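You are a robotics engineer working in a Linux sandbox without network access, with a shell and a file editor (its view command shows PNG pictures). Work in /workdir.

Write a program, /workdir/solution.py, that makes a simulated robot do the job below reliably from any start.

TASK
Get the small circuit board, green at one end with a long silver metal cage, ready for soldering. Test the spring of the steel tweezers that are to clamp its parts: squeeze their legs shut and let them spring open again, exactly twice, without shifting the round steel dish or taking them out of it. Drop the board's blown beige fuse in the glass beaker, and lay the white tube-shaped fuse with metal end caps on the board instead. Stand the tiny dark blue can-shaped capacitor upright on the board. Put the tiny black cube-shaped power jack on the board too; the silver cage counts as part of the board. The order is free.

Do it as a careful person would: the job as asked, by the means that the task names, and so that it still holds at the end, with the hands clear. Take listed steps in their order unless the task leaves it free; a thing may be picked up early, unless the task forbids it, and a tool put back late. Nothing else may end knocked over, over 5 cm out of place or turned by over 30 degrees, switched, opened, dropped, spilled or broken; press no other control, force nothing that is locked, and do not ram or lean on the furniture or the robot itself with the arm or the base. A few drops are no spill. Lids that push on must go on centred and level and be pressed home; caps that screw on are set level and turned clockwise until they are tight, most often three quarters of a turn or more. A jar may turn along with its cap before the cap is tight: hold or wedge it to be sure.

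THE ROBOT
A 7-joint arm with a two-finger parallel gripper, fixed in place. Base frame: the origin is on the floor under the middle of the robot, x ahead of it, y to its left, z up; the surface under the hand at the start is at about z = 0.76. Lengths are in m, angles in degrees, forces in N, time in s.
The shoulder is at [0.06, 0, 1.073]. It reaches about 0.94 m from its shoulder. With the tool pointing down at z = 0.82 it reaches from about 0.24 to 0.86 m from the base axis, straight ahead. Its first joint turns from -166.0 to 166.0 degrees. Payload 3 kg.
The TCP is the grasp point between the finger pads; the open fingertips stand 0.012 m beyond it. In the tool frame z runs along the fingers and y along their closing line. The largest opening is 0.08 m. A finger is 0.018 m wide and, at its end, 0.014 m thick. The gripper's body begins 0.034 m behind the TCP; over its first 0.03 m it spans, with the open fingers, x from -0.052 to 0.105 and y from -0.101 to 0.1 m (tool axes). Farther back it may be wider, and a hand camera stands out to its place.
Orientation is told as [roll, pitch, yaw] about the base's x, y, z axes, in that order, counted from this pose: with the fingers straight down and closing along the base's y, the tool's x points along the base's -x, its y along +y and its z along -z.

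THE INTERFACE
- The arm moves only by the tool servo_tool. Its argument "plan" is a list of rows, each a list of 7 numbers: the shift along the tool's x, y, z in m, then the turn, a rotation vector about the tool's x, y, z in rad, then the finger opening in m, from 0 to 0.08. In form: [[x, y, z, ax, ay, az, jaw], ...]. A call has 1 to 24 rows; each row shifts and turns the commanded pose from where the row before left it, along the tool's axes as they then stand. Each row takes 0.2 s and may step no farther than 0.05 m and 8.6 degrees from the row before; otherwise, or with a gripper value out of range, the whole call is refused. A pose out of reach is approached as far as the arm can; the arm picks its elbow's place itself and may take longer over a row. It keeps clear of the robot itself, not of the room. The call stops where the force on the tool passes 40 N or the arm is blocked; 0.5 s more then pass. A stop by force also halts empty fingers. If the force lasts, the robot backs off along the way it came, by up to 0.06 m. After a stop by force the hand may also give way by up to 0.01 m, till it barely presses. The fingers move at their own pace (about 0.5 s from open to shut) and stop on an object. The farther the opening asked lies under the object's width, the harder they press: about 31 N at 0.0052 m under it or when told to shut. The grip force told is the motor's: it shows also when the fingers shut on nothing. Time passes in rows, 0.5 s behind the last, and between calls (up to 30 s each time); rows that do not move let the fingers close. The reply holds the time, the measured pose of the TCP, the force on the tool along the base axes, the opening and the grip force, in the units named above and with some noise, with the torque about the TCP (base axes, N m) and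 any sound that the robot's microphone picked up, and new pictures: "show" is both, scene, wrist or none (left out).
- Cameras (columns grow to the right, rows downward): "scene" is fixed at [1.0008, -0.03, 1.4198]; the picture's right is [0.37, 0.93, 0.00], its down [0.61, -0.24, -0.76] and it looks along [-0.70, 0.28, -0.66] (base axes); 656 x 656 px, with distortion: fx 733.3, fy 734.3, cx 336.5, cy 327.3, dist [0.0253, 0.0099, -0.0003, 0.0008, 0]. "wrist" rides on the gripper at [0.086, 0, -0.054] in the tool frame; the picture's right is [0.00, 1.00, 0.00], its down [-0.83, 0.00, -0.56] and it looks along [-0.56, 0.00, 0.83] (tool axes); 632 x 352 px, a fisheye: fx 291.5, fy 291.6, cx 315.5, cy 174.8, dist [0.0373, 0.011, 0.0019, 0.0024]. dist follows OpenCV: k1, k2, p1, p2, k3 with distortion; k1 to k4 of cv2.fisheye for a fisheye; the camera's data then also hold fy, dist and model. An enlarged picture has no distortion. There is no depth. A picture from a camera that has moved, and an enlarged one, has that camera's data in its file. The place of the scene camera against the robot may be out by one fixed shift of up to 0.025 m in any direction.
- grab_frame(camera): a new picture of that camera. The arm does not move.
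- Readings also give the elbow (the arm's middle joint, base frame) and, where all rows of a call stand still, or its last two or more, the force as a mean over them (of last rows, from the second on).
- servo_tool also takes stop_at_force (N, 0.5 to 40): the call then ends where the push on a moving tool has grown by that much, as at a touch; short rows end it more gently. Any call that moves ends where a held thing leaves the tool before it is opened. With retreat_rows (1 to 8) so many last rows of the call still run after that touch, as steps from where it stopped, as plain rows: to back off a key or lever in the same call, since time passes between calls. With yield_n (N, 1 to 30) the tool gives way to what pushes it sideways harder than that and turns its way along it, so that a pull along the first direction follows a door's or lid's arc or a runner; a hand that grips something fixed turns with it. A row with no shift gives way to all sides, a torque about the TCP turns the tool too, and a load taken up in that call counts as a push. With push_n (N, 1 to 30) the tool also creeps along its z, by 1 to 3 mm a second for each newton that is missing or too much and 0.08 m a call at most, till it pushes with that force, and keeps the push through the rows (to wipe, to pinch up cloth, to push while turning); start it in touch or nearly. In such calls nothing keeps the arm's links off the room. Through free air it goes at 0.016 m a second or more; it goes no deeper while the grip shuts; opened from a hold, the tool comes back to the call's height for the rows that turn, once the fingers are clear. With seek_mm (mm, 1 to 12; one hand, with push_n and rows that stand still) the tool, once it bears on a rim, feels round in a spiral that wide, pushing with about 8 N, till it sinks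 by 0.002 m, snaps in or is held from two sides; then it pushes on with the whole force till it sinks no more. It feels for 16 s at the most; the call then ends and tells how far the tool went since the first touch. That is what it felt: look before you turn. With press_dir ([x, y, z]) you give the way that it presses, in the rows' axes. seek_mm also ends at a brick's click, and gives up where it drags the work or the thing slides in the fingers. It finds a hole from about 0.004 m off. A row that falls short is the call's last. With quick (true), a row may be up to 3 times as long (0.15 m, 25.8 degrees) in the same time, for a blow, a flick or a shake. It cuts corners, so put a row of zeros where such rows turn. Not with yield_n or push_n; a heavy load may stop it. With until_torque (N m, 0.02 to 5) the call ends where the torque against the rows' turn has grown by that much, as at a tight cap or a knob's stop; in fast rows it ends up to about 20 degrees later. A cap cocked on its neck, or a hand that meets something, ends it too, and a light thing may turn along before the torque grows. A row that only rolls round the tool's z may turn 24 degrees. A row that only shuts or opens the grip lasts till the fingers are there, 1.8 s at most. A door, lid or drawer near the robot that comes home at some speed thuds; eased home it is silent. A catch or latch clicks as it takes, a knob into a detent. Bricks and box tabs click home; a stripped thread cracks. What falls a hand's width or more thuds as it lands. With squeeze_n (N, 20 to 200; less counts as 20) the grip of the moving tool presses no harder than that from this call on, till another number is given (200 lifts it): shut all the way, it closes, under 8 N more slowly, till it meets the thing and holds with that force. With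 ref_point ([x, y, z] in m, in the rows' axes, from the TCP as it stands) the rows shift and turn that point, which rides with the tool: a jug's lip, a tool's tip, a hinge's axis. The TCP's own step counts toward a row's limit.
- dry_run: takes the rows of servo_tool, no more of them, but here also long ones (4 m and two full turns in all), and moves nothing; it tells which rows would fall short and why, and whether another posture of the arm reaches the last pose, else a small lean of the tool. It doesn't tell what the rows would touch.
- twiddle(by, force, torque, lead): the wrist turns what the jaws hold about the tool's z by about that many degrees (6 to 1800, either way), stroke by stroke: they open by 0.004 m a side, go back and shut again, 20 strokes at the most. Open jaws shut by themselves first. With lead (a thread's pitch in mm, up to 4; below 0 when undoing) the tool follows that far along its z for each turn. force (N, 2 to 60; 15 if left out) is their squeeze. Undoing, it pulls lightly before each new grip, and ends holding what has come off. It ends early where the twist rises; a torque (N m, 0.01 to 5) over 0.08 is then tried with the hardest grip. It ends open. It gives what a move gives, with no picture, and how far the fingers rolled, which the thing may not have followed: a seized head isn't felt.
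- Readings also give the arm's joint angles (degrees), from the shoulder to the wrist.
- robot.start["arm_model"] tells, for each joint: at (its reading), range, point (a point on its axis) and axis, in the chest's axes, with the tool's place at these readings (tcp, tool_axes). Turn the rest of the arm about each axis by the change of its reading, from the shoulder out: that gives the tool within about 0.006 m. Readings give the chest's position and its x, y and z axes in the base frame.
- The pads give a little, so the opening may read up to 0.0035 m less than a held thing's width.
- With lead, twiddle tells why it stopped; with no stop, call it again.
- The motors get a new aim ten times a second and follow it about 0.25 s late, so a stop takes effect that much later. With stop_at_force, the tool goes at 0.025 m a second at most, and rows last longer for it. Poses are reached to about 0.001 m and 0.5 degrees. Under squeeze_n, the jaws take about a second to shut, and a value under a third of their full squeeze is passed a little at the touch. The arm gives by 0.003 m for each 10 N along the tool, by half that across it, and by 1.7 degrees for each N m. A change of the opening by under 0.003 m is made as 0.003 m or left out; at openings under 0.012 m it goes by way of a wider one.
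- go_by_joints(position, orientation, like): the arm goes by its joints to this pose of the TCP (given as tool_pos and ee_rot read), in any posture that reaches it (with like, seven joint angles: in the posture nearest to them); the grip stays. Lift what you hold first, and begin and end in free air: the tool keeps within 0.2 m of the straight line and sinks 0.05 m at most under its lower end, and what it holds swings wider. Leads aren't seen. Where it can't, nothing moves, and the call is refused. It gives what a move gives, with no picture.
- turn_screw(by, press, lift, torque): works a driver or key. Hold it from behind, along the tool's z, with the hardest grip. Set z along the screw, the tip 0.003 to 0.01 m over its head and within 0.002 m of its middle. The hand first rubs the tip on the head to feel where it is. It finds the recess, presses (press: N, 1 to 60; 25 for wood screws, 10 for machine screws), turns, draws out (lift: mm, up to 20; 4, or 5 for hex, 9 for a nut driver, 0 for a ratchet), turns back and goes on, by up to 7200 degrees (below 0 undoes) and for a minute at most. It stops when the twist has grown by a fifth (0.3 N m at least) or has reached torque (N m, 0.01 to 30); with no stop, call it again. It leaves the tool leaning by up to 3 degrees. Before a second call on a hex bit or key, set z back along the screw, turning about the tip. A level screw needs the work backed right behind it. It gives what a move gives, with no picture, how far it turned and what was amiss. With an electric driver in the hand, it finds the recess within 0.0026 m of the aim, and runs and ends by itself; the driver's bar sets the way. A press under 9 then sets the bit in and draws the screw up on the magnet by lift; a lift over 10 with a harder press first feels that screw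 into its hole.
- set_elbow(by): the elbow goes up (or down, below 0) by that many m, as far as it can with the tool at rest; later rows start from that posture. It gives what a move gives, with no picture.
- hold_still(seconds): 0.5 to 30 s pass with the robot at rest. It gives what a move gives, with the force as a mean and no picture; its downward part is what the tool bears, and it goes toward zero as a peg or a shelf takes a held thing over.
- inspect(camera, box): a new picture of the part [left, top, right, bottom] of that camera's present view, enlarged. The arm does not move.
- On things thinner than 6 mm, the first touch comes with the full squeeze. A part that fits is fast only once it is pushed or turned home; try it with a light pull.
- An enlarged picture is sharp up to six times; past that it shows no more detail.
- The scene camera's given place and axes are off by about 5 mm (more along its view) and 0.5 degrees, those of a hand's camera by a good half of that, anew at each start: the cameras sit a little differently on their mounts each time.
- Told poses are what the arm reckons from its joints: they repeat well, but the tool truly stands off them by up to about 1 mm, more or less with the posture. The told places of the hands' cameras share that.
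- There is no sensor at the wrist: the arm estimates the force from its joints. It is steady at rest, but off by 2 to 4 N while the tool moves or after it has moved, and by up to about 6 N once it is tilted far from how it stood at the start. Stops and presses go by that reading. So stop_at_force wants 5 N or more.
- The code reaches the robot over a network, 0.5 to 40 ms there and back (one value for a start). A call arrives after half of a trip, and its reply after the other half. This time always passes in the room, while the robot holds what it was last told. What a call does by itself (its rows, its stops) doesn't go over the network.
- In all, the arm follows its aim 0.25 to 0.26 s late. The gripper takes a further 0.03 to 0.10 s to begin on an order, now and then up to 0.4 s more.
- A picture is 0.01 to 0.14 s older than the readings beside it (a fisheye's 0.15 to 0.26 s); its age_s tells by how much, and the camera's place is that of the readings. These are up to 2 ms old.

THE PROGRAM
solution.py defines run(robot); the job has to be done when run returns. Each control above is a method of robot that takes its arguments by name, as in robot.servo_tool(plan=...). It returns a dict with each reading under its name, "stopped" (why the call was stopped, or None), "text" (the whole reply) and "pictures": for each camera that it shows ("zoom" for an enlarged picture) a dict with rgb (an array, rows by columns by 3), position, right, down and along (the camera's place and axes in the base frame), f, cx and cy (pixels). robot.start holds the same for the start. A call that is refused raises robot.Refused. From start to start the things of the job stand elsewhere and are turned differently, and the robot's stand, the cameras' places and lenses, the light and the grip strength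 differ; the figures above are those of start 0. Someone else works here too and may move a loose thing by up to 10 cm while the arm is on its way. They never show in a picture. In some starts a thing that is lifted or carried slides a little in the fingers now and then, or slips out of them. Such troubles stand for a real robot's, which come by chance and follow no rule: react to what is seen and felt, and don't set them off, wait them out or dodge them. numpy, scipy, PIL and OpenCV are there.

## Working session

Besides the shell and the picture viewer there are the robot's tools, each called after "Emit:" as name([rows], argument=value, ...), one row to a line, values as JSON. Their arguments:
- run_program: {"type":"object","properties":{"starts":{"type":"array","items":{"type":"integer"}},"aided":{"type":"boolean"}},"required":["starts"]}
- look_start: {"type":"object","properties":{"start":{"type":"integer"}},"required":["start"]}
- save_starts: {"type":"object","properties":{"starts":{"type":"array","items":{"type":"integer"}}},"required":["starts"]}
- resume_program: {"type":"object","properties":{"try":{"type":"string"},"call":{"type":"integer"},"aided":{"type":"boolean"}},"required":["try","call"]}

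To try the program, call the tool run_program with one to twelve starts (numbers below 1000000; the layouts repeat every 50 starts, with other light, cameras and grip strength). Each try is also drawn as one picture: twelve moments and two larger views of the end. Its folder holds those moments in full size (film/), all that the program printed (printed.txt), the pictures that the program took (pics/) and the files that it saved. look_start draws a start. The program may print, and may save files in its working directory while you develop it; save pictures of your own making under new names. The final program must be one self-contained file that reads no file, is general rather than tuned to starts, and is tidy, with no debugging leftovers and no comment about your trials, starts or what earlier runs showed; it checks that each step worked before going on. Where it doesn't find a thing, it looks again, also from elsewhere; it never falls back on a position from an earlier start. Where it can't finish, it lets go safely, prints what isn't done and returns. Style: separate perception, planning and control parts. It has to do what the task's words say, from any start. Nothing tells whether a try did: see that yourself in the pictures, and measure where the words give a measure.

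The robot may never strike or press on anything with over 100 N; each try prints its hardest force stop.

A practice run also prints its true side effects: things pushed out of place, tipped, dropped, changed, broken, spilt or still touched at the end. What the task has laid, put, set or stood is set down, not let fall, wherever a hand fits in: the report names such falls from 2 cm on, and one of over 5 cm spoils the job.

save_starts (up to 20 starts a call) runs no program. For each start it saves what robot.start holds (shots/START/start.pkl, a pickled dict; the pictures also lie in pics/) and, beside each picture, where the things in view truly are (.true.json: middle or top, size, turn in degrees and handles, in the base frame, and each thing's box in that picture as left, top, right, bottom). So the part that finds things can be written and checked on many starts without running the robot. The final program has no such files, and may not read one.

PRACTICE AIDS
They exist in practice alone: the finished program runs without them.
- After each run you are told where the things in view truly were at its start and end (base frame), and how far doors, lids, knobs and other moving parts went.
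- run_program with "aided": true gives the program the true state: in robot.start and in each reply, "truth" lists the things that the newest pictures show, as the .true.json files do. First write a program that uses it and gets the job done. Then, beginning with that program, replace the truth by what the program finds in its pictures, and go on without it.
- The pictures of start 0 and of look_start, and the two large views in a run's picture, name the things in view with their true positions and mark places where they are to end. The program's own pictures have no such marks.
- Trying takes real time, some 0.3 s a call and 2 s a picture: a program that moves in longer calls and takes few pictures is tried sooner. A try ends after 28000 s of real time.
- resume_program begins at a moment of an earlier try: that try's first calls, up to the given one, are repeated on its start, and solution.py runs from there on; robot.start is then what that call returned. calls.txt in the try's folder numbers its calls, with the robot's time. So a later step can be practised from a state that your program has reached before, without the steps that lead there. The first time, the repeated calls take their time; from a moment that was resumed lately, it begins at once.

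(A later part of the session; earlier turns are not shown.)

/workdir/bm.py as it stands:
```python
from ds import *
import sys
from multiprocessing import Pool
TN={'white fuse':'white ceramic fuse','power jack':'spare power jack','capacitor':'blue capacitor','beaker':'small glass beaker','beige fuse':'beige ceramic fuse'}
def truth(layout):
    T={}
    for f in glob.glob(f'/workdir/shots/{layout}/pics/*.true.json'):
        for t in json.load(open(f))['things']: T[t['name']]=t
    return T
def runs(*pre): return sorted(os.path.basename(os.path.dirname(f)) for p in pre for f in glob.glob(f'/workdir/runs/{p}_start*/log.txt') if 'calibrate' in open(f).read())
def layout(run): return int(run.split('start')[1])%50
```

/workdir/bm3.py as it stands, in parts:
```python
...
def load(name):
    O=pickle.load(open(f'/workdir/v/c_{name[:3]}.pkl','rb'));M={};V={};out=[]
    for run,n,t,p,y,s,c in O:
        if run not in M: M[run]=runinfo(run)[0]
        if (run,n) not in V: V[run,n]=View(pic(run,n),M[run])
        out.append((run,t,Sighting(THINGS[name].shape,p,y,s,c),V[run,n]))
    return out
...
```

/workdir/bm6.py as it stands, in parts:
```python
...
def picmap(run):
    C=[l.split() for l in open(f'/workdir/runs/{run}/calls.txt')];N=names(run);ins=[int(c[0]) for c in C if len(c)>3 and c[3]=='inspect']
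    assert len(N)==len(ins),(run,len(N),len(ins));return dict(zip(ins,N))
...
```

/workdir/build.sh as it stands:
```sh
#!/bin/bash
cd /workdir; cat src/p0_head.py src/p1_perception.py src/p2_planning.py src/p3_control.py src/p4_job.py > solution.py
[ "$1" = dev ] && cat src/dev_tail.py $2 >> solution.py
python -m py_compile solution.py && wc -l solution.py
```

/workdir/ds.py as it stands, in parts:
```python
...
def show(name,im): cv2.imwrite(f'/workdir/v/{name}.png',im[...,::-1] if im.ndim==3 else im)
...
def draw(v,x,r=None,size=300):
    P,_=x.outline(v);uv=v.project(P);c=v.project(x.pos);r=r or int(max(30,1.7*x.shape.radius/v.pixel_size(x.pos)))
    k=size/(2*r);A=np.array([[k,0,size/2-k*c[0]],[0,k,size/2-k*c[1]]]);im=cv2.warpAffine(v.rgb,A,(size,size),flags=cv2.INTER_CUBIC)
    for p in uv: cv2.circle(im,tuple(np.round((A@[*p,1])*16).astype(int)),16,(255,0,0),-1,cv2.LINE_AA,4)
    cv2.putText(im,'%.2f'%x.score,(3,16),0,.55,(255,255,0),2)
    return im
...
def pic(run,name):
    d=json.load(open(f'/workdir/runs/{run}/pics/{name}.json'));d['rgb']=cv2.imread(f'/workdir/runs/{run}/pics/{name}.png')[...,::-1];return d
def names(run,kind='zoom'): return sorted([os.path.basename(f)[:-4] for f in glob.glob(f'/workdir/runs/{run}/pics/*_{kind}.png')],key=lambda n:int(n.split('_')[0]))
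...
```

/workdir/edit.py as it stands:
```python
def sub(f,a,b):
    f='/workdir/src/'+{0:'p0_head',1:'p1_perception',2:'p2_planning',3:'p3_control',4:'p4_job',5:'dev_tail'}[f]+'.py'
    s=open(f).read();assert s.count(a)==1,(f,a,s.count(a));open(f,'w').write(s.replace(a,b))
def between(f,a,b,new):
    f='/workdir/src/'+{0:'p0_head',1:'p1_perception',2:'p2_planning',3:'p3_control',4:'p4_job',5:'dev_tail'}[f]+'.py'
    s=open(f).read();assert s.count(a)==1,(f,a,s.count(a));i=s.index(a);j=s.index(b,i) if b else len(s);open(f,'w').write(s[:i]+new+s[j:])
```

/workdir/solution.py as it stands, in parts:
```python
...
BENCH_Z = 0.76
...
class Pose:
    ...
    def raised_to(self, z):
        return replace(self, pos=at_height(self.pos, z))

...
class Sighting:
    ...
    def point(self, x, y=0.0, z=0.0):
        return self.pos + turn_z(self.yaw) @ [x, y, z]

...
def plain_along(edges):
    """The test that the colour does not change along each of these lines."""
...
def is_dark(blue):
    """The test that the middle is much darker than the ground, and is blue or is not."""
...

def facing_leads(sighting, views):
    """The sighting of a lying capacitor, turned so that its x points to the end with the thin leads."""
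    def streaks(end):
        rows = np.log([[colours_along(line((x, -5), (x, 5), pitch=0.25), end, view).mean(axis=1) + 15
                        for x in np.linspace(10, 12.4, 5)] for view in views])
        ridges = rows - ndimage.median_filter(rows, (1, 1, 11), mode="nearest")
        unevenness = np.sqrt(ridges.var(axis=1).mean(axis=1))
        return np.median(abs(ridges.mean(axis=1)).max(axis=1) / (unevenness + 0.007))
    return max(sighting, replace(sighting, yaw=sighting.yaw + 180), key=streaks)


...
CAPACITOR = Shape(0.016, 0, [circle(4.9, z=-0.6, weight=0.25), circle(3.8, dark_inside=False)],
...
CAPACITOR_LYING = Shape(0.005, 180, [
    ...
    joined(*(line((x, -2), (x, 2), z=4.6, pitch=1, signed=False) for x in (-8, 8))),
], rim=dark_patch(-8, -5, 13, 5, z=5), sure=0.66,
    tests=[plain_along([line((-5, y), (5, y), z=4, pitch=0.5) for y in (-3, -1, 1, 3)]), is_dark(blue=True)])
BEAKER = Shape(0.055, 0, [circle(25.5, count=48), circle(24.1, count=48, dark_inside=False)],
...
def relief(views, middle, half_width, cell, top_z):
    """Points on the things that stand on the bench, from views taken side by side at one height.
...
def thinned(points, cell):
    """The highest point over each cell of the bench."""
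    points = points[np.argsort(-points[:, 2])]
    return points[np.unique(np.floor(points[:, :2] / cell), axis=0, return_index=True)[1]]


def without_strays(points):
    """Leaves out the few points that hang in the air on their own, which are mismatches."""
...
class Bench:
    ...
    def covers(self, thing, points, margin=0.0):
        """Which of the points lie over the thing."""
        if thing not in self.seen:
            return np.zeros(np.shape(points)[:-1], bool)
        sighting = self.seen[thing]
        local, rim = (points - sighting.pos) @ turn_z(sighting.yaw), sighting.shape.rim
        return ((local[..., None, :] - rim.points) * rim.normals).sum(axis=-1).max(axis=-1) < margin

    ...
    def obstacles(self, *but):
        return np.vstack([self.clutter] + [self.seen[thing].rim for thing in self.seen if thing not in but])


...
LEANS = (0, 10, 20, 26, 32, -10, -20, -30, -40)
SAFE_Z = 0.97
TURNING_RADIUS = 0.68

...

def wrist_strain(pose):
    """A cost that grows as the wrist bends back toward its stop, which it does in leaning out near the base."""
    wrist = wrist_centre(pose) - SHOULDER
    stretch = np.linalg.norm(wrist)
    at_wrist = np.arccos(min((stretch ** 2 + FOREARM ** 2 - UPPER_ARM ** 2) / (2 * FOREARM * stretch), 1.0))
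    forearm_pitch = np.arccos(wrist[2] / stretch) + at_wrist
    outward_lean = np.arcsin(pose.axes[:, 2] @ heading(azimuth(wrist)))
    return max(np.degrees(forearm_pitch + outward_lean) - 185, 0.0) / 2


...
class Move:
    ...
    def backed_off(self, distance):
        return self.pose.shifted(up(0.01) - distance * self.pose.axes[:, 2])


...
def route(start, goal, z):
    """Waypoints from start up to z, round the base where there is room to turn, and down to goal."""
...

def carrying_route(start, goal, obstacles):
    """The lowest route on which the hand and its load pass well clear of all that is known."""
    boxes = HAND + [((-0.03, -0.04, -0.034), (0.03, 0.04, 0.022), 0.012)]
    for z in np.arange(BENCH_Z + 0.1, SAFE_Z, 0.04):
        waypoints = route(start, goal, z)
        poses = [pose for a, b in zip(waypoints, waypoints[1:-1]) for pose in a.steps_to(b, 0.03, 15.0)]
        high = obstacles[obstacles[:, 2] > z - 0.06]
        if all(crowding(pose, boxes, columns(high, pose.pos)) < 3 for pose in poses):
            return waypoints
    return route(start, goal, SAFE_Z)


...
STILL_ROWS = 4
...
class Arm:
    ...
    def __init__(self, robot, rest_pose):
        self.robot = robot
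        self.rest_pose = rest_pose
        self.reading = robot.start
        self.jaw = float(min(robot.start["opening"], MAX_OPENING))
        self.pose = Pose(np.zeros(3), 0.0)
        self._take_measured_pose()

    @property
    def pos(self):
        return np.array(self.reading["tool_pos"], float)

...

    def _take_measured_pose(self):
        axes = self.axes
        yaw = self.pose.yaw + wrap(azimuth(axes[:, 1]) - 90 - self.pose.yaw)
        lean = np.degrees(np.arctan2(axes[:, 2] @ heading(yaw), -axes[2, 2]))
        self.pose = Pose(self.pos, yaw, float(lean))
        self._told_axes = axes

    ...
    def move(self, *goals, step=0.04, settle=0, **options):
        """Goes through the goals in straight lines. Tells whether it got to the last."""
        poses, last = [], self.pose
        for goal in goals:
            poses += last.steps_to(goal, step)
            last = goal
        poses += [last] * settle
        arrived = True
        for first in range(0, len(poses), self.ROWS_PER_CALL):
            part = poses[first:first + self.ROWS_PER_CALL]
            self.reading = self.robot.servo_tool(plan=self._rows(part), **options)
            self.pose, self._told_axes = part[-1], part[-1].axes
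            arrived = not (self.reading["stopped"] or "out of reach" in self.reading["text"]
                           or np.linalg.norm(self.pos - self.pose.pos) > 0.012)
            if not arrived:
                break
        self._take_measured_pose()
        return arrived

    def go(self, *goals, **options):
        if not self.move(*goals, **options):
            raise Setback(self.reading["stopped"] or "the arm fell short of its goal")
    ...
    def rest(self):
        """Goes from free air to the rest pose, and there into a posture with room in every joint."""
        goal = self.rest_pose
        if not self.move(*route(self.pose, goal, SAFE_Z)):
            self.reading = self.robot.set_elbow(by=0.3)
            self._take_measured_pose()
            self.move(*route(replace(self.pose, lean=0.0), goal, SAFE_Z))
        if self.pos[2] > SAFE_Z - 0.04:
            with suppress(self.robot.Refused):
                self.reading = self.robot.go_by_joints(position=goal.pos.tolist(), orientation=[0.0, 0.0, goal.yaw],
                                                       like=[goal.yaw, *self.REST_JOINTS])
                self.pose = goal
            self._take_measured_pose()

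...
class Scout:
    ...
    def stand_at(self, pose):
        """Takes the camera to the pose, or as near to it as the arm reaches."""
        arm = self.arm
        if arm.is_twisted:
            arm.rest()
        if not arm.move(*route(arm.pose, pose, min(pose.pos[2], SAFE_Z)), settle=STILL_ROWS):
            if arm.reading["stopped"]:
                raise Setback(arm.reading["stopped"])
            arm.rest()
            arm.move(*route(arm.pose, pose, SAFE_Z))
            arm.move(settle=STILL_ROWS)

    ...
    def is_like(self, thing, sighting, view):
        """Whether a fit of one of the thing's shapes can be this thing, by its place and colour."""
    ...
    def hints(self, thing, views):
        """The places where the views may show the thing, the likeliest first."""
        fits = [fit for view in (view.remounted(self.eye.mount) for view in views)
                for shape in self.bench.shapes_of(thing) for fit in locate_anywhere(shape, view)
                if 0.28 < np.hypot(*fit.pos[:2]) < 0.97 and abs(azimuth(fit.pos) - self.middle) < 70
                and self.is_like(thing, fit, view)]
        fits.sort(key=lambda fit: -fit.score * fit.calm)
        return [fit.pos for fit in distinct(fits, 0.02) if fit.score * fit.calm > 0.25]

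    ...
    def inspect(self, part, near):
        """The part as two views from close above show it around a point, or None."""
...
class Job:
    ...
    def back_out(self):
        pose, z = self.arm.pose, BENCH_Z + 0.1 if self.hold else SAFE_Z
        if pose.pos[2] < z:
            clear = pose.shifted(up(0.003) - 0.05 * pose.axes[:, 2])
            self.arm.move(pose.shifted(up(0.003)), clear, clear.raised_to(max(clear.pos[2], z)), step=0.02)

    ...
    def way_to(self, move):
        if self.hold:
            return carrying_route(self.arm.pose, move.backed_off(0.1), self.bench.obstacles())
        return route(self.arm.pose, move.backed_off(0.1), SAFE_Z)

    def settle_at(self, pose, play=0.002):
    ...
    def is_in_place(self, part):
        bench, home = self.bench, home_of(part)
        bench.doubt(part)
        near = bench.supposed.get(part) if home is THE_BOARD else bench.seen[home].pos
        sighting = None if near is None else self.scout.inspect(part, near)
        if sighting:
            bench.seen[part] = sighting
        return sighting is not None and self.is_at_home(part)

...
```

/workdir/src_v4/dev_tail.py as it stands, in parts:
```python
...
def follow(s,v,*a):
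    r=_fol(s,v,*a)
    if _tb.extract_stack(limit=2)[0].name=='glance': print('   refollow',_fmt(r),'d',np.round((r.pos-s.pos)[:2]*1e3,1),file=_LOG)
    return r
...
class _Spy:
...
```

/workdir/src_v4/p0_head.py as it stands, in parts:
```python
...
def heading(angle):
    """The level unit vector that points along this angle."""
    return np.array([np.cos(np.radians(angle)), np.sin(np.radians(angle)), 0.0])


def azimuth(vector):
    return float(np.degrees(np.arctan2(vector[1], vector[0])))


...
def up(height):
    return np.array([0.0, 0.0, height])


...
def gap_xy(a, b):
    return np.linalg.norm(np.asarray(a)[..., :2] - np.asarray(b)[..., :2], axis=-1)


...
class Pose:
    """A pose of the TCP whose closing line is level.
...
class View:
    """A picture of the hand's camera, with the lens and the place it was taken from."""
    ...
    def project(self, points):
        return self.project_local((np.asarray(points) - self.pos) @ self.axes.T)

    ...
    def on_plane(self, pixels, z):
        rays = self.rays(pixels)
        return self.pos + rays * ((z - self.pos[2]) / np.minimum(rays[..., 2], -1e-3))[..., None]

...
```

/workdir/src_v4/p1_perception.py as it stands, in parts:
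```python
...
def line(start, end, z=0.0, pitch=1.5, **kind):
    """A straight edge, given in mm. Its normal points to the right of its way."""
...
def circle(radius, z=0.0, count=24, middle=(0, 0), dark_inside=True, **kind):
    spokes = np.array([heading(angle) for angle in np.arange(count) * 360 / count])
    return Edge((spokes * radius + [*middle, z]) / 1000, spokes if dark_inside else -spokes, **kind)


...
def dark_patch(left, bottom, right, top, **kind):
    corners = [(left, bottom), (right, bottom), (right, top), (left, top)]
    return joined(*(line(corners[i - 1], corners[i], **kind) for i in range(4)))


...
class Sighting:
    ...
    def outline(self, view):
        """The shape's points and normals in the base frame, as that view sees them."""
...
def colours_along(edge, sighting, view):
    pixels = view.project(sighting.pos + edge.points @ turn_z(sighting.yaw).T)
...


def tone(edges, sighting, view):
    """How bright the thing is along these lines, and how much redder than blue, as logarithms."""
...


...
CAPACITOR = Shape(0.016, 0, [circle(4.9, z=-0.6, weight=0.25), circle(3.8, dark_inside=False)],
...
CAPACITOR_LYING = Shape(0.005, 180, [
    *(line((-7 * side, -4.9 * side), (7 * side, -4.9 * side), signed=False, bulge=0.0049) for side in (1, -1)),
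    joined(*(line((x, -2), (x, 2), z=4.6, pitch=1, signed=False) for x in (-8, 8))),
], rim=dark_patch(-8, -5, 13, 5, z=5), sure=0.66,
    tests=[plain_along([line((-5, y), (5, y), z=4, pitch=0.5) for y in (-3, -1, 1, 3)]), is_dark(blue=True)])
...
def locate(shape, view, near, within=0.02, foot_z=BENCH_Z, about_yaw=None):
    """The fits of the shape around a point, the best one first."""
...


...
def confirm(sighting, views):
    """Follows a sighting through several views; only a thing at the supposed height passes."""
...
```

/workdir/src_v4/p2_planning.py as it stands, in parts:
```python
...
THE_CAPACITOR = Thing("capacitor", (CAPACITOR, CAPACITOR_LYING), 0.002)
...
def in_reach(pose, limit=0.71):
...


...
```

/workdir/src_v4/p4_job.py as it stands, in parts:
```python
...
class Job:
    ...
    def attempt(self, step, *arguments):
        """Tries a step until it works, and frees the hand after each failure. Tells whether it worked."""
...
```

```bash
cd /workdir; cat ds.py | head -40; cat > t29.py <<'E'
from bm6 import *
run='033_start40';pm=picmap(run)
def views(ks): return [View(pic(run,pm[k])) for k in ks]
tiles=[]
for ks,near,w in (((388,391,394,397),(0.585,0.63),0.04),((415,418,421,424),(0.585,0.63),0.04),((497,500,503,506),(0.88,0.09),0.07),((518,521,524,527),(0.88,0.09),0.07)):
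    V=views(ks);near=np.array([*near,0.765])
    for nm in ('CAPACITOR','CAPACITOR_LYING'):
        sh=globals()[nm];fits=[f for v in V[:2] for f in locate(sh,v,near,w)[:4]]
        b=max((confirm(f,V) for f in fits),key=lambda f:f.score);print(ks[0],nm,np.round(b.pos,3),round(b.yaw),round(b.score,2))
        if nm=='CAPACITOR_LYING':
            im=V[0].rgb.copy()
            for x,y in V[0].project(follow(b,V[0]).outline(V[0])[0]): cv2.circle(im,(int(x),int(y)),1,(255,0,0),-1)
            x,y=V[0].project(b.pos).astype(int);tiles.append(cv2.resize(cv2.copyMakeBorder(im,90,90,90,90,0)[y:y+180,x:x+180],(340,340)))
cv2.imwrite('v/a.png',np.hstack(tiles)[...,::-1])
E
python t29.py
```

```text
import pickle,cv2,numpy as np
exec(open('/workdir/src/p0_head.py').read())
exec(open('/workdir/src/p1_perception.py').read())
exec(open('/workdir/src/p2_planning.py').read())
from tools import tile
def data(s,run='007'):
    D=pickle.load(open(f'/workdir/runs/{run}_start{s}/data.pkl','rb'))
    for d in D:
        d['pic']['rgb']=cv2.imdecode(d['pic']['rgb'],1)
    return D
def show(name,im): cv2.imwrite(f'/workdir/v/{name}.png',im[...,::-1] if im.ndim==3 else im)
def ortho_dev(v,c,yaw,hx,hy,res):
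    xs=np.arange(-hx,hx+1e-9,res);ys=np.arange(hy,-hy-1e-9,-res)
    P=c+xs[None,:,None]*heading(yaw)+ys[:,None,None]*heading(yaw+90)
    uv=v.project(P).astype(np.float32)
    return cv2.remap(v.rgb,uv[...,0],uv[...,1],cv2.INTER_CUBIC)
def mounts(): return pickle.load(open('/workdir/mounts.pkl','rb'))
def draw(v,x,r=None,size=300):
    P,_=x.outline(v);uv=v.project(P);c=v.project(x.pos);r=r or int(max(30,1.7*x.shape.radius/v.pixel_size(x.pos)))
    k=size/(2*r);A=np.array([[k,0,size/2-k*c[0]],[0,k,size/2-k*c[1]]]);im=cv2.warpAffine(v.rgb,A,(size,size),flags=cv2.INTER_CUBIC)
    for p in uv: cv2.circle(im,tuple(np.round((A@[*p,1])*16).astype(int)),16,(255,0,0),-1,cv2.LINE_AA,4)
    cv2.putText(im,'%.2f'%x.score,(3,16),0,.55,(255,255,0),2)
    return im
import json,glob,os
def pic(run,name):
    d=json.load(open(f'/workdir/runs/{run}/pics/{name}.json'));d['rgb']=cv2.imread(f'/workdir/runs/{run}/pics/{name}.png')[...,::-1];return d
def names(run,kind='zoom'): return sorted([os.path.basename(f)[:-4] for f in glob.glob(f'/workdir/runs/{run}/pics/*_{kind}.png')],key=lambda n:int(n.split('_')[0]))
def best_fit(shape, view, near, within=0.02, foot_z=BENCH_Z):
    return next(iter(locate(shape, view, near, within, foot_z)), Sighting(shape, np.asarray(near)))
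THINGS={t.name:t for t in (THE_BOARD,THE_DISH,THE_TWEEZERS,THE_BEAKER,OLD_FUSE,NEW_FUSE,THE_JACK,THE_CAPACITOR)}
def bench_of(f):
    d=pickle.load(open(f,'rb'));b=Bench();b.clutter=d['clutter'].astype(float)
    for n,(p,y,s,*k) in d['seen'].items(): b.seen[THINGS[n]]=Sighting(THINGS[n].shapes[k[0] if k else 0],p,y,s)
    return b,d['args']
def plot(b,c,half=.3,size=700,moves=()):
    im=np.full((size,size,3),255,np.uint8);k=size/2/half
    f=lambda p:(int(size/2-(p[1]-c[1])*k),int(size/2-(p[0]-c[0])*k))
    for p in b.clutter[np.argsort(b.clutter[:,2])]:
        col=cv2.applyColorMap(np.uint8([[np.clip(np.sqrt(max(p[2]-.76,0)/.2),0,1)*255]]),cv2.COLORMAP_JET)[0,0][::-1]
        cv2.circle(im,f(p),2,tuple(map(int,col)),-1)
388 CAPACITOR [0.596 0.632 0.776] 0 0.3
388 CAPACITOR_LYING [0.582 0.632 0.765] 168 0.68
415 CAPACITOR [0.591 0.634 0.776] 0 0.33
415 CAPACITOR_LYING [0.583 0.632 0.765] 168 0.69
497 CAPACITOR [0.904 0.097 0.776] 0 0.5
497 CAPACITOR_LYING [0.87  0.076 0.765] -1 0.19
518 CAPACITOR [0.904 0.097 0.776] 0 0.52
518 CAPACITOR_LYING [0.873 0.076 0.765] -1 0.21
```

View /workdir/v/a.png

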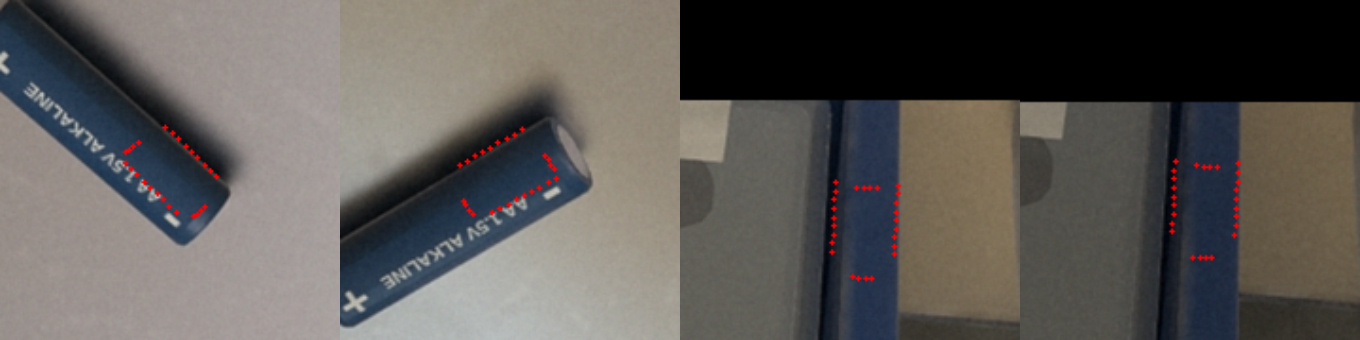

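```bash
cd /workdir; cat > t29.py <<'E'
from bm6 import *
run='033_start40';pm=picmap(run)
def views(ks): return [View(pic(run,pm[k])) for k in ks]
tiles=[]
for ks in ((308,311,314,317),(497,500,503,506),(518,521,524,527)):
    V=views(ks);near=V[0].on_plane(V[0].size/2,0.77);print(near, [np.round(v.on_plane(v.size/2,0.77),3) for v in V[1:]])
    for nm in ('CAPACITOR','CAPACITOR_LYING'):
        sh=globals()[nm];fits=[f for v in V[:2] for dx in (-.03,0,.03) for dy in (-.03,0,.03) for f in locate(sh,v,near+[dx,dy,0],0.02)[:2]]
        b=max((confirm(f,V) for f in fits),key=lambda f:f.score);print(ks[0],nm,np.round(b.pos,3),round(b.yaw),round(b.score,2))
        if ks[0]==497: tiles+=[draw(v,follow(b,v),70,260) for v in V[:2]]
tiles.append(cv2.resize(views([497])[0].rgb,(260,260)))
show('a',np.hstack(tiles))
E
python t29.py
```

```text
[0.97078445 0.09802343 0.77      ] [array([0.974, 0.094, 0.77 ]), array([0.969, 0.092, 0.77 ]), array([0.969, 0.101, 0.77 ])]
308 CAPACITOR [0.966 0.097 0.776] 0 0.63
308 CAPACITOR_LYING [0.927 0.128 0.765] 10 0.1
[0.96945603 0.09773513 0.77      ] [array([0.974, 0.096, 0.77 ]), array([0.97 , 0.093, 0.77 ]), array([0.969, 0.101, 0.77 ])]
497 CAPACITOR [0.966 0.097 0.776] 0 0.65
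497 CAPACITOR_LYING [0.934 0.055 0.765] 90 0.1
[0.97314415 0.09661814 0.77      ] [array([0.977, 0.096, 0.77 ]), array([0.972, 0.093, 0.77 ]), array([0.972, 0.101, 0.77 ])]
518 CAPACITOR [0.966 0.097 0.776] 0 0.65
518 CAPACITOR_LYING [0.931 0.077 0.765] 183 0.14
```

View /workdir/v/a.png

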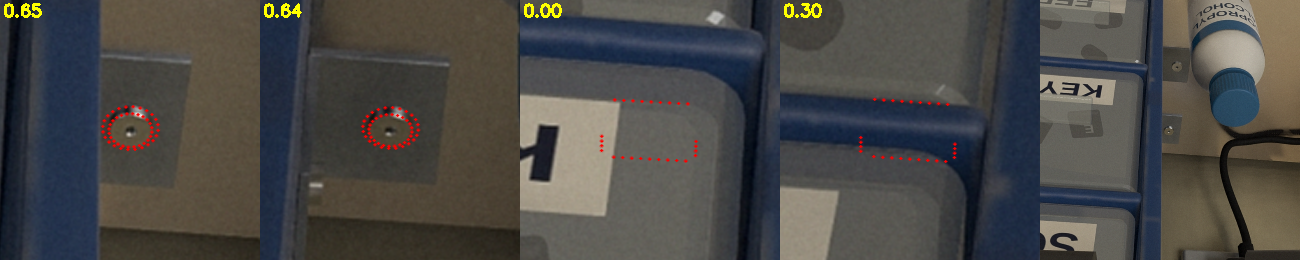

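```bash
cd /workdir; python - <<'E'
import json,glob,numpy as np
T={}
for f in glob.glob('shots/*/pics/*.true.json'):
    for t in json.load(open(f))['things']:
        if 'size' in t and 'middle' in t:
            top=t['middle'][2]+t['size'][2]/2
            if top>0.84: T.setdefault(t['name'],[]).append((round(top,3),round(float(np.hypot(*t['middle'][:2])),2),t['size']))
for n,v in T.items(): print(n,len(v),max(v),min(x[1] for x in v))
from ds import *
for az in (0,45,100,-30):
    print(az,[max(r for r in np.arange(.5,1.1,.005) if in_reach(Pose(r*heading(az)+up(.778),az,l))).round(3) for l in (0,20,32)])
E
cat > t30.py <<'E'
from bm6 import *
import pickle
def one(run):
    try: pm=picmap(run)
    except Exception as e: return []
    K=np.array(sorted(pm));L=open(f'/workdir/runs/{run}/log.txt').read().split('\n');out=[];f=lambda s:np.array(s.split(),float);done=[]
    for i,l in enumerate(L):
        m=re.match(r'(\d+) scan capacitor \[.*S\(\[(.*?)\] yaw (\S+) sc ([\d.]+)\)(.*)',l);kind='scan';n=4
        if not m and re.match(r'(\d+) is_in_place capacitor -> True',l):
            m=re.match(r'(\d+) .*S\(\[(.*?)\] yaw (\S+) sc ([\d.]+)\)(.*)',l.split()[0]+' '+L[i-1]);kind='check';n=2
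        if m and not any(gap_xy(f(m[2]),p)<.003 for p in done):
            done.append(f(m[2]));out.append((run,kind,'LYING' in m[5],f(m[2]),float(m[3]),float(m[4]),[pm[k] for k in K[K<=int(m[1])][-n:]]))
    return out
R=[x for r in runs('023','024','025','026','027','028','029','031') for x in one(r)]
pm=picmap('033_start40')
R+=[('033_start40','scan',True,np.array([.582,.632,.765]),168,.68,[pm[k] for k in ks]) for ks in ((388,391,394,397),(415,418,421,424))]
R+=[('033_start40','scan',False,np.array([.966,.097,.776]),0,.65,[pm[k] for k in (497,500,503,506)])]
pickle.dump(R,open('caps.pkl','wb'));print(len(R),sum(r[2] for r in R))
E
python t30.py
```

```text
0 [np.float64(0.85), np.float64(0.91), np.float64(0.93)]
45 [np.float64(0.83), np.float64(0.89), np.float64(0.915)]
100 [np.float64(0.775), np.float64(0.835), np.float64(0.86)]
-30 [np.float64(0.84), np.float64(0.9), np.float64(0.925)]
147 27
```

```bash
cd /workdir; python - <<'E'
import json,glob
seen={}
for f in glob.glob('shots/*/pics/*.true.json'):
    for t in json.load(open(f))['things']: seen.setdefault(t['name'],t)
for n,t in seen.items():
    if 'cabinet' in n or 'bottle' in n or 'supply' == n or 'iron' in n: print({k:v for k,v in t.items() if k!='box'})
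E
cat > t31.py <<'E'
from bm6 import *
R=pickle.load(open('caps.pkl','rb'))
def feats(r):
    run,kind,lying,p,yaw,sc,N=r;V=[View(pic(run,n)) for n in N];s=Sighting(CAPACITOR_LYING if lying else CAPACITOR,p,yaw);F=[]
    for v in V:
        x=follow(s,v)
        if x.score<.3: continue
        if lying:
            body=tone([line((-5,y),(5,y),z=4) for y in (-2,0,2)],x,v)
            ring=np.log(colours_along(dark_patch(-13,-9,13,9,pitch=1),x,v)+2);ring=np.column_stack([ring.mean(1),ring[:,0]-ring[:,2]])
            ground=np.median(ring,0)
            F.append([np.mean(ring[:,1]<body[1]*.7+ground[1]*.3),np.mean(np.hypot(*(ring-body).T*[[.5],[1]])<.25),body[1]])
        else:
            fa=replace(x,yaw=azimuth(v.pos-x.pos))
            side=tone([line((4.3,-2),(4.3,2),z=z) for z in range(-13,-2,2)],fa,v);g=tone([circle(12,z=-16)],fa,v);top=tone([circle(2.0,count=12)],fa,v)
            F.append([g[1]-side[1],top[1]-side[1],side[1]])
    return np.median(F,0) if F else np.full(3,np.nan)
with Pool(8) as P: F=P.map(feats,R)
np.set_printoptions(precision=2,suppress=True,linewidth=160)
false=lambda r:r[0]=='033_start40' or r[3][0]<-.3
for lying in (False,True):
  for kind in ('scan','check'):
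    T=np.array([[r[5],*f] for r,f in zip(R,F) if r[2]==lying and r[1]==kind and not false(r)])
    if len(T): print('lying' if lying else 'upright',kind,len(T));print(np.nanpercentile(T,[0,3,10,50,90,100],axis=0).T)
  for r,f in zip(R,F):
    if r[2]==lying and false(r): print(' false',r[0],r[5],f)
E
python t31.py
```

```text
{'name': 'soldering iron cord', 'centre': [0.528, 0.528, 0.766], 'corners': [[0.532, 0.652, 0.779], [0.475, 0.562, 0.762], [0.549, 0.445, 0.762], [0.585, 0.466, 0.762]], 'top_z': 0.793}
{'name': 'soldering iron', 'centre': [0.636, 0.693, 0.793], 'size': [0.18, 0.018, 0.018], 'yaw': -135.0, 'tilt': 0, 'foot_top_z': [0.784, 0.802]}
upright scan 62
[[ 0.9   0.91  0.92  0.96  0.96  0.97]
 [ 0.38  0.4   0.44  0.49  0.54  0.72]
 [ 0.34  0.39  0.4   0.49  0.56  0.72]
 [-0.43 -0.35 -0.26 -0.18 -0.08 -0.01]]
upright check 56
[[ 0.65  0.8   0.88  0.9   0.92  0.93]
 [ 0.23  0.31  0.33  0.38  0.42  0.5 ]
 [ 0.28  0.3   0.32  0.4   0.45  0.51]
 [-0.41 -0.29 -0.27 -0.2  -0.08 -0.02]]
 false 028_start73 0.61 [-0.04  0.18  0.01]
 false 033_start40 0.65 [0.19 0.27 0.1 ]
lying scan 25
[[ 0.79  0.8   0.87  0.95  0.98  0.99]
 [ 0.    0.    0.    0.    0.    0.  ]
 [ 0.    0.    0.    0.    0.    0.  ]
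 [-0.64 -0.61 -0.58 -0.53 -0.48 -0.45]]
 false 033_start40 0.68 [ 0.35  0.35 -0.64]
 false 033_start40 0.68 [ 0.3   0.22 -0.68]
```

```bash
cd /workdir; cat > e2.py <<'E'
from edit import *
sub(1,'rim=circle(5, z=5), sure=0.65, tests','rim=circle(5, z=5), sure=0.72, tests')
sub(1,'''def facing_leads(sighting, views):
''','''def ends_within(border):
    """The test that the colour of the middle does not go on at this line round it, as on a larger thing."""
    def test(sighting, view):
        brightness, warmth = tone([circle(2.5, z=4)], sighting, view)
        around = np.log(colours_along(border, sighting, view) + 2)
        return np.mean(np.hypot((around.mean(axis=1) - brightness) / 2, around[:, 0] - around[:, 2] - warmth) > 0.25)
    return test


def facing_leads(sighting, views):
''')
sub(1,'''z=5), sure=0.66,
    tests=[plain_along([line((-5, y), (5, y), z=4, pitch=0.5) for y in (-3, -1, 1, 3)]), is_dark(blue=True)])''',
'''z=5), sure=0.68,
    tests=[plain_along([line((-5, y), (5, y), z=4, pitch=0.5) for y in (-3, -1, 1, 3)]), is_dark(blue=True),
           ends_within(dark_patch(-13, -9, 13, 9))])''')
sub(2,'''def wrist_strain(pose):
''','''def can_work_at(point):
    """Whether the fingers get to the point, if they lean out as far as they may."""
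    return np.hypot(*point[:2]) > 0.28 and in_reach(Pose(point, azimuth(point), max(LEANS)), 0.72)


def wrist_strain(pose):
''')
sub(2,'''def carrying_route(start, goal, obstacles):
    """The lowest route on which the hand and its load pass well clear of all that is known."""''',
'''def carrying_route(start, goal, obstacles, lowest_z):
    """The lowest route on which the hand and its load pass well clear of all that is known."""''')
sub(2,'np.arange(BENCH_Z + 0.1, SAFE_Z, 0.04)','np.arange(lowest_z, SAFE_Z, 0.04)')
sub(2,'''    return route(start, goal, SAFE_Z)
''','''    return route(start, goal, max(lowest_z, SAFE_Z))
''')
sub(2,'''SAFE_Z = 0.97
''','''CARRYING_Z, SAFE_Z = BENCH_Z + 0.1, BENCH_Z + 0.21
''')
sub(3,'''        self.pose = Pose(np.zeros(3), 0.0)
''','''        self.pose = Pose(np.zeros(3), 0.0)
        self.struck_z = 0.0
''')
sub(3,'''    def _take_measured_pose(self):
''','''    def above_strikes(self, z):
        """The height to travel at: z, or more if that is not well above where the hand has struck something."""
        return max(z, self.struck_z + 0.06)

    def _take_measured_pose(self):
''')
sub(3,'''            if not arrived:
                break
        self._take_measured_pose()
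''','''            if not arrived:
                break
        stop = self.reading["stopped"]
        if stop and "held thing" not in stop and "stop_at_force" not in options:
            self.struck_z = max(self.struck_z, self.pos[2])
        self._take_measured_pose()
''')
sub(3,'''        if not self.move(*route(self.pose, goal, SAFE_Z)):''','''        if not self.move(*route(self.pose, goal, self.above_strikes(SAFE_Z))):''')
sub(3,'''lean=0.0), goal, SAFE_Z))''','''lean=0.0), goal, self.above_strikes(SAFE_Z)))''')
sub(4,'''            arm.rest()
        if not arm.move(*route(arm.pose, pose, min(pose.pos[2], SAFE_Z)), settle=STILL_ROWS):''',
'''            arm.rest()
        pose = pose.raised_to(arm.above_strikes(pose.pos[2]))
        if not arm.move(*route(arm.pose, pose, pose.pos[2] if pose.pos[2] < SAFE_Z else SAFE_Z), settle=STILL_ROWS):''')
sub(4,'pose.pos[2] if pose.pos[2] < SAFE_Z else SAFE_Z), settle','arm.above_strikes(min(pose.pos[2], SAFE_Z))), settle')
sub(4,'''            arm.move(*route(arm.pose, pose, SAFE_Z))''','''            arm.move(*route(arm.pose, pose, arm.above_strikes(SAFE_Z)))''')
sub(4,'''                if 0.28 < np.hypot(*fit.pos[:2]) < 0.97 and abs(azimuth(fit.pos) - self.middle) < 70
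                and self.is_like(thing, fit, view)]''','''                if can_work_at(fit.pos) and abs(azimuth(fit.pos) - self.middle) < 70 and self.is_like(thing, fit, view)]''')
sub(4,'''        pose, z = self.arm.pose, BENCH_Z + 0.1 if self.hold else SAFE_Z
''','''        pose, z = self.arm.pose, self.arm.above_strikes(CARRYING_Z if self.hold else SAFE_Z)
''')
sub(4,'''        if self.hold:
            return carrying_route(self.arm.pose, move.backed_off(0.1), self.bench.obstacles())
        return route(self.arm.pose, move.backed_off(0.1), SAFE_Z)
''','''        arm, goal = self.arm, move.backed_off(0.1)
        if self.hold:
            return carrying_route(arm.pose, goal, self.bench.obstacles(), arm.above_strikes(CARRYING_Z))
        return route(arm.pose, goal, arm.above_strikes(SAFE_Z))
''')
sub(4,'''        sighting = None if near is None else self.scout.inspect(part, near)
''','''        if near is None or not bench.covers(home, near, 0.02):
            return False
        sighting = self.scout.inspect(part, near)
''')
E
python e2.py && ./build.sh && awk 'length>120{print FILENAME": "FNR": "length}' solution.py; python lint.py
cat > t32.py <<'E'
from bm6 import *
R=pickle.load(open('caps.pkl','rb'))
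def sc(r):
    run,kind,lying,p,yaw,s,N=r
    return confirm(Sighting(CAPACITOR_LYING if lying else CAPACITOR,p,yaw),[View(pic(run,n)) for n in N]).score
R=[r for r in R if r[2]]
with Pool(8) as P: F=P.map(sc,R)
print(sorted((round(f,2),r[5]) for r,f in zip(R,F)))
pm=picmap('033_start40');fr=names('033_start40','wrist')
n0=int(pm[497].split('_')[0]);n1=int(pm[506].split('_')[0])+1
V=[View(pic('033_start40',n)) for n in fr if n0<int(n.split('_')[0])<=n1];print(len(V))
w=without_strays(thinned(relief(V,np.array([.85,0,.85]),.3,.0011,1.08),.003));w=w[w[:,2]>.93]
print(len(w),np.percentile(w,[1,50,95,99],axis=0).round(3))
E
python t32.py
```

```text
1711 solution.py
[(0.43, 0.68), (0.5, 0.68), (0.69, 0.79), (0.79, 0.81), (0.82, 0.83), (0.88, 0.93), (0.91, 0.95), (0.92, 0.92), (0.93, 0.94), (0.93, 0.97), (0.94, 0.93), (0.94, 0.94), (0.94, 0.94), (0.94, 0.95), (0.94, 0.95), (0.94, 0.95), (0.95, 0.96), (0.95, 0.97), (0.96, 0.94), (0.96, 0.96), (0.96, 0.97), (0.97, 0.97), (0.97, 0.97), (0.97, 0.98), (0.98, 0.98), (0.98, 0.99), (0.99, 0.99)]
4
156 [[ 0.844 -0.138  0.955]
 [ 0.848 -0.058  0.978]
 [ 0.852  0.021  1.002]
 [ 0.855  0.03   1.006]]
```

```bash
cd /workdir; python - <<'E'
from edit import *
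sub(1,'z=5), sure=0.68,\n    tests=[plain_along([line((-5, y)','z=5), sure=0.66,\n    tests=[plain_along([line((-5, y)')
E
cat > tail_strike.py <<'E'


def run(robot):
    job=Job(_Spy(robot))
    def look(): print('seen', job.scout.inspect(THE_CAPACITOR,np.array([0.966,0.097,0.776])) is not None)
    print(job.attempt(look), 'struck_z', job.arm.struck_z)
    job.attempt(job.withdraw); print(job.arm.pos)
E
./build.sh dev tail_strike.py
```

```text
1782 solution.py
```

Emit:
resume_program(try="033_start40", call=1)

```text
start 40: the program crashed; ended at 1 s after 0 calls; force stops 0; side effects: none; picture: runs/034_start40/film.png
truly, at the start (base frame, m): tweezers leg middle [0.453, 0.263, 0.778], turned to -0.0 degrees (shut 0.0, open 5.0); beige ceramic fuse middle [0.478, 0.59, 0.769], turned -90.0 degrees; small glass beaker middle [0.381, 0.62, 0.788], turned -84.0 degrees; blue capacitor middle [0.634, 0.522, 0.77], turned 146.0 degrees; card slot board middle [0.478, 0.57, 0.763], turned -90.0 degrees; white ceramic fuse middle [0.664, 0.475, 0.763], turned 52.0 degrees; spare power jack middle [0.315, 0.476, 0.765], turned 158.0 degrees; steel tweezers middle [0.458, 0.261, 0.778], turned -92.0 degrees; steel parts dish middle [0.458, 0.25, 0.781], turned -90.0 degrees; power resistor middle [0.598, 0.32, 0.765], turned -80.0 degrees
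truly, at the end (base frame, m): tweezers leg middle [0.453, 0.263, 0.778], turned to -0.0 degrees (shut 0.0, open 5.0); beige ceramic fuse middle [0.478, 0.59, 0.769], turned -90.0 degrees; small glass beaker middle [0.381, 0.62, 0.788], turned -84.0 degrees; blue capacitor middle [0.634, 0.522, 0.77], turned 146.0 degrees; card slot board middle [0.478, 0.57, 0.763], turned -90.0 degrees; white ceramic fuse middle [0.664, 0.475, 0.763], turned 52.0 degrees; spare power jack middle [0.315, 0.476, 0.765], turned 158.0 degrees; steel tweezers middle [0.458, 0.261, 0.778], turned -92.0 degrees; steel parts dish middle [0.458, 0.25, 0.781], turned -90.0 degrees; power resistor middle [0.598, 0.32, 0.765], turned -80.0 degrees
truly, parts that move: tweezers leg turns from 0 (shut) to 5 (open) degrees: -0 at the start, -0 to -0 on the way, -0 at the end
Traceback (most recent call last):
  File "solution.py", line 1779, in run
    job=Job(_Spy(robot))
  File "solution.py", line 1454, in __init__
    scene = View(robot.start["pictures"]["scene"])
                 ~~~~~~~~~~~~~~~~~~~~~~~^^^^^^^^^
KeyError: 'scene'
```

```bash
cd /workdir; ls; cat build.sh; cat tail_strike.py; wc -l src/*.py; diff -r src src_v4
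```

```text
__pycache__
acc.py
bm.py
bm1.py
bm2.py
bm3.py
bm4.py
bm5.py
bm6.py
bm7.py
build.sh
cal0.py
cal1.py
caps.pkl
collect.py
devlib.py
ds.py
e1.py
e2.py
edit.py
final_v4.py
fl.py
lg.sh
lint.py
mounts.pkl
mounts0.pkl
pics
runs
shortlog.sh
shots
solution.py
src
src_v1
src_v2
src_v3
src_v4
start0
stats.py
t1.py
t10.py
t11.py
t12.py
t13.py
t14.py
t15.py
t16.py
t17.py
t18.py
t19.py
t2.py
t20.py
t21.py
t22.py
t23.py
t24.py
t25.py
t26.py
t27.py
t28.py
t29.py
t3.py
t30.py
t31.py
t32.py
t4.py
t5.py
t6.py
t7.py
t8.py
t9.py
tail_collect.py
tail_env.py
tail_rel.py
tail_strike.py
tail_tip.py
tools.py
v
#!/bin/bash
cd /workdir; cat src/p0_head.py src/p1_perception.py src/p2_planning.py src/p3_control.py src/p4_job.py > solution.py
[ "$1" = dev ] && cat src/dev_tail.py $2 >> solution.py
python -m py_compile solution.py && wc -l solution.py


def run(robot):
    job=Job(_Spy(robot))
    def look(): print('seen', job.scout.inspect(THE_CAPACITOR,np.array([0.966,0.097,0.776])) is not None)
    print(job.attempt(look), 'struck_z', job.arm.struck_z)
    job.attempt(job.withdraw); print(job.arm.pos)
   64 src/dev_tail.py
  139 src/p0_head.py
  517 src/p1_perception.py
  440 src/p2_planning.py
  162 src/p3_control.py
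  453 src/p4_job.py
 1775 total
diff -r src/p1_perception.py src_v4/p1_perception.py
155,163d154
< def ends_within(border):
<     """The test that the colour of the middle does not go on at this line round it, as on a larger thing."""
<     def test(sighting, view):
<         brightness, warmth = tone([circle(2.5, z=4)], sighting, view)
<         around = np.log(colours_along(border, sighting, view) + 2)
<         return np.mean(np.hypot((around.mean(axis=1) - brightness) / 2, around[:, 0] - around[:, 2] - warmth) > 0.25)
<     return test
< 
< 
205c196
<                   rim=circle(5, z=5), sure=0.72, tests=[has_blue_sleeve])
---
>                   rim=circle(5, z=5), sure=0.65, tests=[has_blue_sleeve])
210,211c201
<     tests=[plain_along([line((-5, y), (5, y), z=4, pitch=0.5) for y in (-3, -1, 1, 3)]), is_dark(blue=True),
<            ends_within(dark_patch(-13, -9, 13, 9))])
---
>     tests=[plain_along([line((-5, y), (5, y), z=4, pitch=0.5) for y in (-3, -1, 1, 3)]), is_dark(blue=True)])
diff -r src/p2_planning.py src_v4/p2_planning.py
143c143
< CARRYING_Z, SAFE_Z = BENCH_Z + 0.1, BENCH_Z + 0.21
---
> SAFE_Z = 0.97
186,190d185
< def can_work_at(point):
<     """Whether the fingers get to the point, if they lean out as far as they may."""
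<     return np.hypot(*point[:2]) > 0.28 and in_reach(Pose(point, azimuth(point), max(LEANS)), 0.72)
< 
< 
394c389
< def carrying_route(start, goal, obstacles, lowest_z):
---
> def carrying_route(start, goal, obstacles):
397c392
<     for z in np.arange(lowest_z, SAFE_Z, 0.04):
---
>     for z in np.arange(BENCH_Z + 0.1, SAFE_Z, 0.04):
403c398
<     return route(start, goal, max(lowest_z, SAFE_Z))
---
>     return route(start, goal, SAFE_Z)
diff -r src/p3_control.py src_v4/p3_control.py
26d25
<         self.struck_z = 0.0
42,45d40
<     def above_strikes(self, z):
<         """The height to travel at: z, or more if that is not well above where the hand has struck something."""
<         return max(z, self.struck_z + 0.06)
< 
87,89d81
<         stop = self.reading["stopped"]
<         if stop and "held thing" not in stop and "stop_at_force" not in options:
<             self.struck_z = max(self.struck_z, self.pos[2])
105c97
<         if not self.move(*route(self.pose, goal, self.above_strikes(SAFE_Z))):
---
>         if not self.move(*route(self.pose, goal, SAFE_Z)):
108c100
<             self.move(*route(replace(self.pose, lean=0.0), goal, self.above_strikes(SAFE_Z)))
---
>             self.move(*route(replace(self.pose, lean=0.0), goal, SAFE_Z))
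diff -r src/p4_job.py src_v4/p4_job.py
24,25c24
<         pose = pose.raised_to(arm.above_strikes(pose.pos[2]))
<         if not arm.move(*route(arm.pose, pose, arm.above_strikes(min(pose.pos[2], SAFE_Z))), settle=STILL_ROWS):
---
>         if not arm.move(*route(arm.pose, pose, min(pose.pos[2], SAFE_Z)), settle=STILL_ROWS):
29c28
<             arm.move(*route(arm.pose, pose, arm.above_strikes(SAFE_Z)))
---
>             arm.move(*route(arm.pose, pose, SAFE_Z))
116c115,116
<                 if can_work_at(fit.pos) and abs(azimuth(fit.pos) - self.middle) < 70 and self.is_like(thing, fit, view)]
---
>                 if 0.28 < np.hypot(*fit.pos[:2]) < 0.97 and abs(azimuth(fit.pos) - self.middle) < 70
>                 and self.is_like(thing, fit, view)]
257c257
<         pose, z = self.arm.pose, self.arm.above_strikes(CARRYING_Z if self.hold else SAFE_Z)
---
>         pose, z = self.arm.pose, BENCH_Z + 0.1 if self.hold else SAFE_Z
333d332
<         arm, goal = self.arm, move.backed_off(0.1)
335,336c334,335
<             return carrying_route(arm.pose, goal, self.bench.obstacles(), arm.above_strikes(CARRYING_Z))
<         return route(arm.pose, goal, arm.above_strikes(SAFE_Z))
---
>             return carrying_route(self.arm.pose, move.backed_off(0.1), self.bench.obstacles())
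>         return route(self.arm.pose, move.backed_off(0.1), SAFE_Z)
439,441c438
<         if near is None or not bench.covers(home, near, 0.02):
<             return False
<         sighting = self.scout.inspect(part, near)
---
>         sighting = None if near is None else self.scout.inspect(part, near)
```

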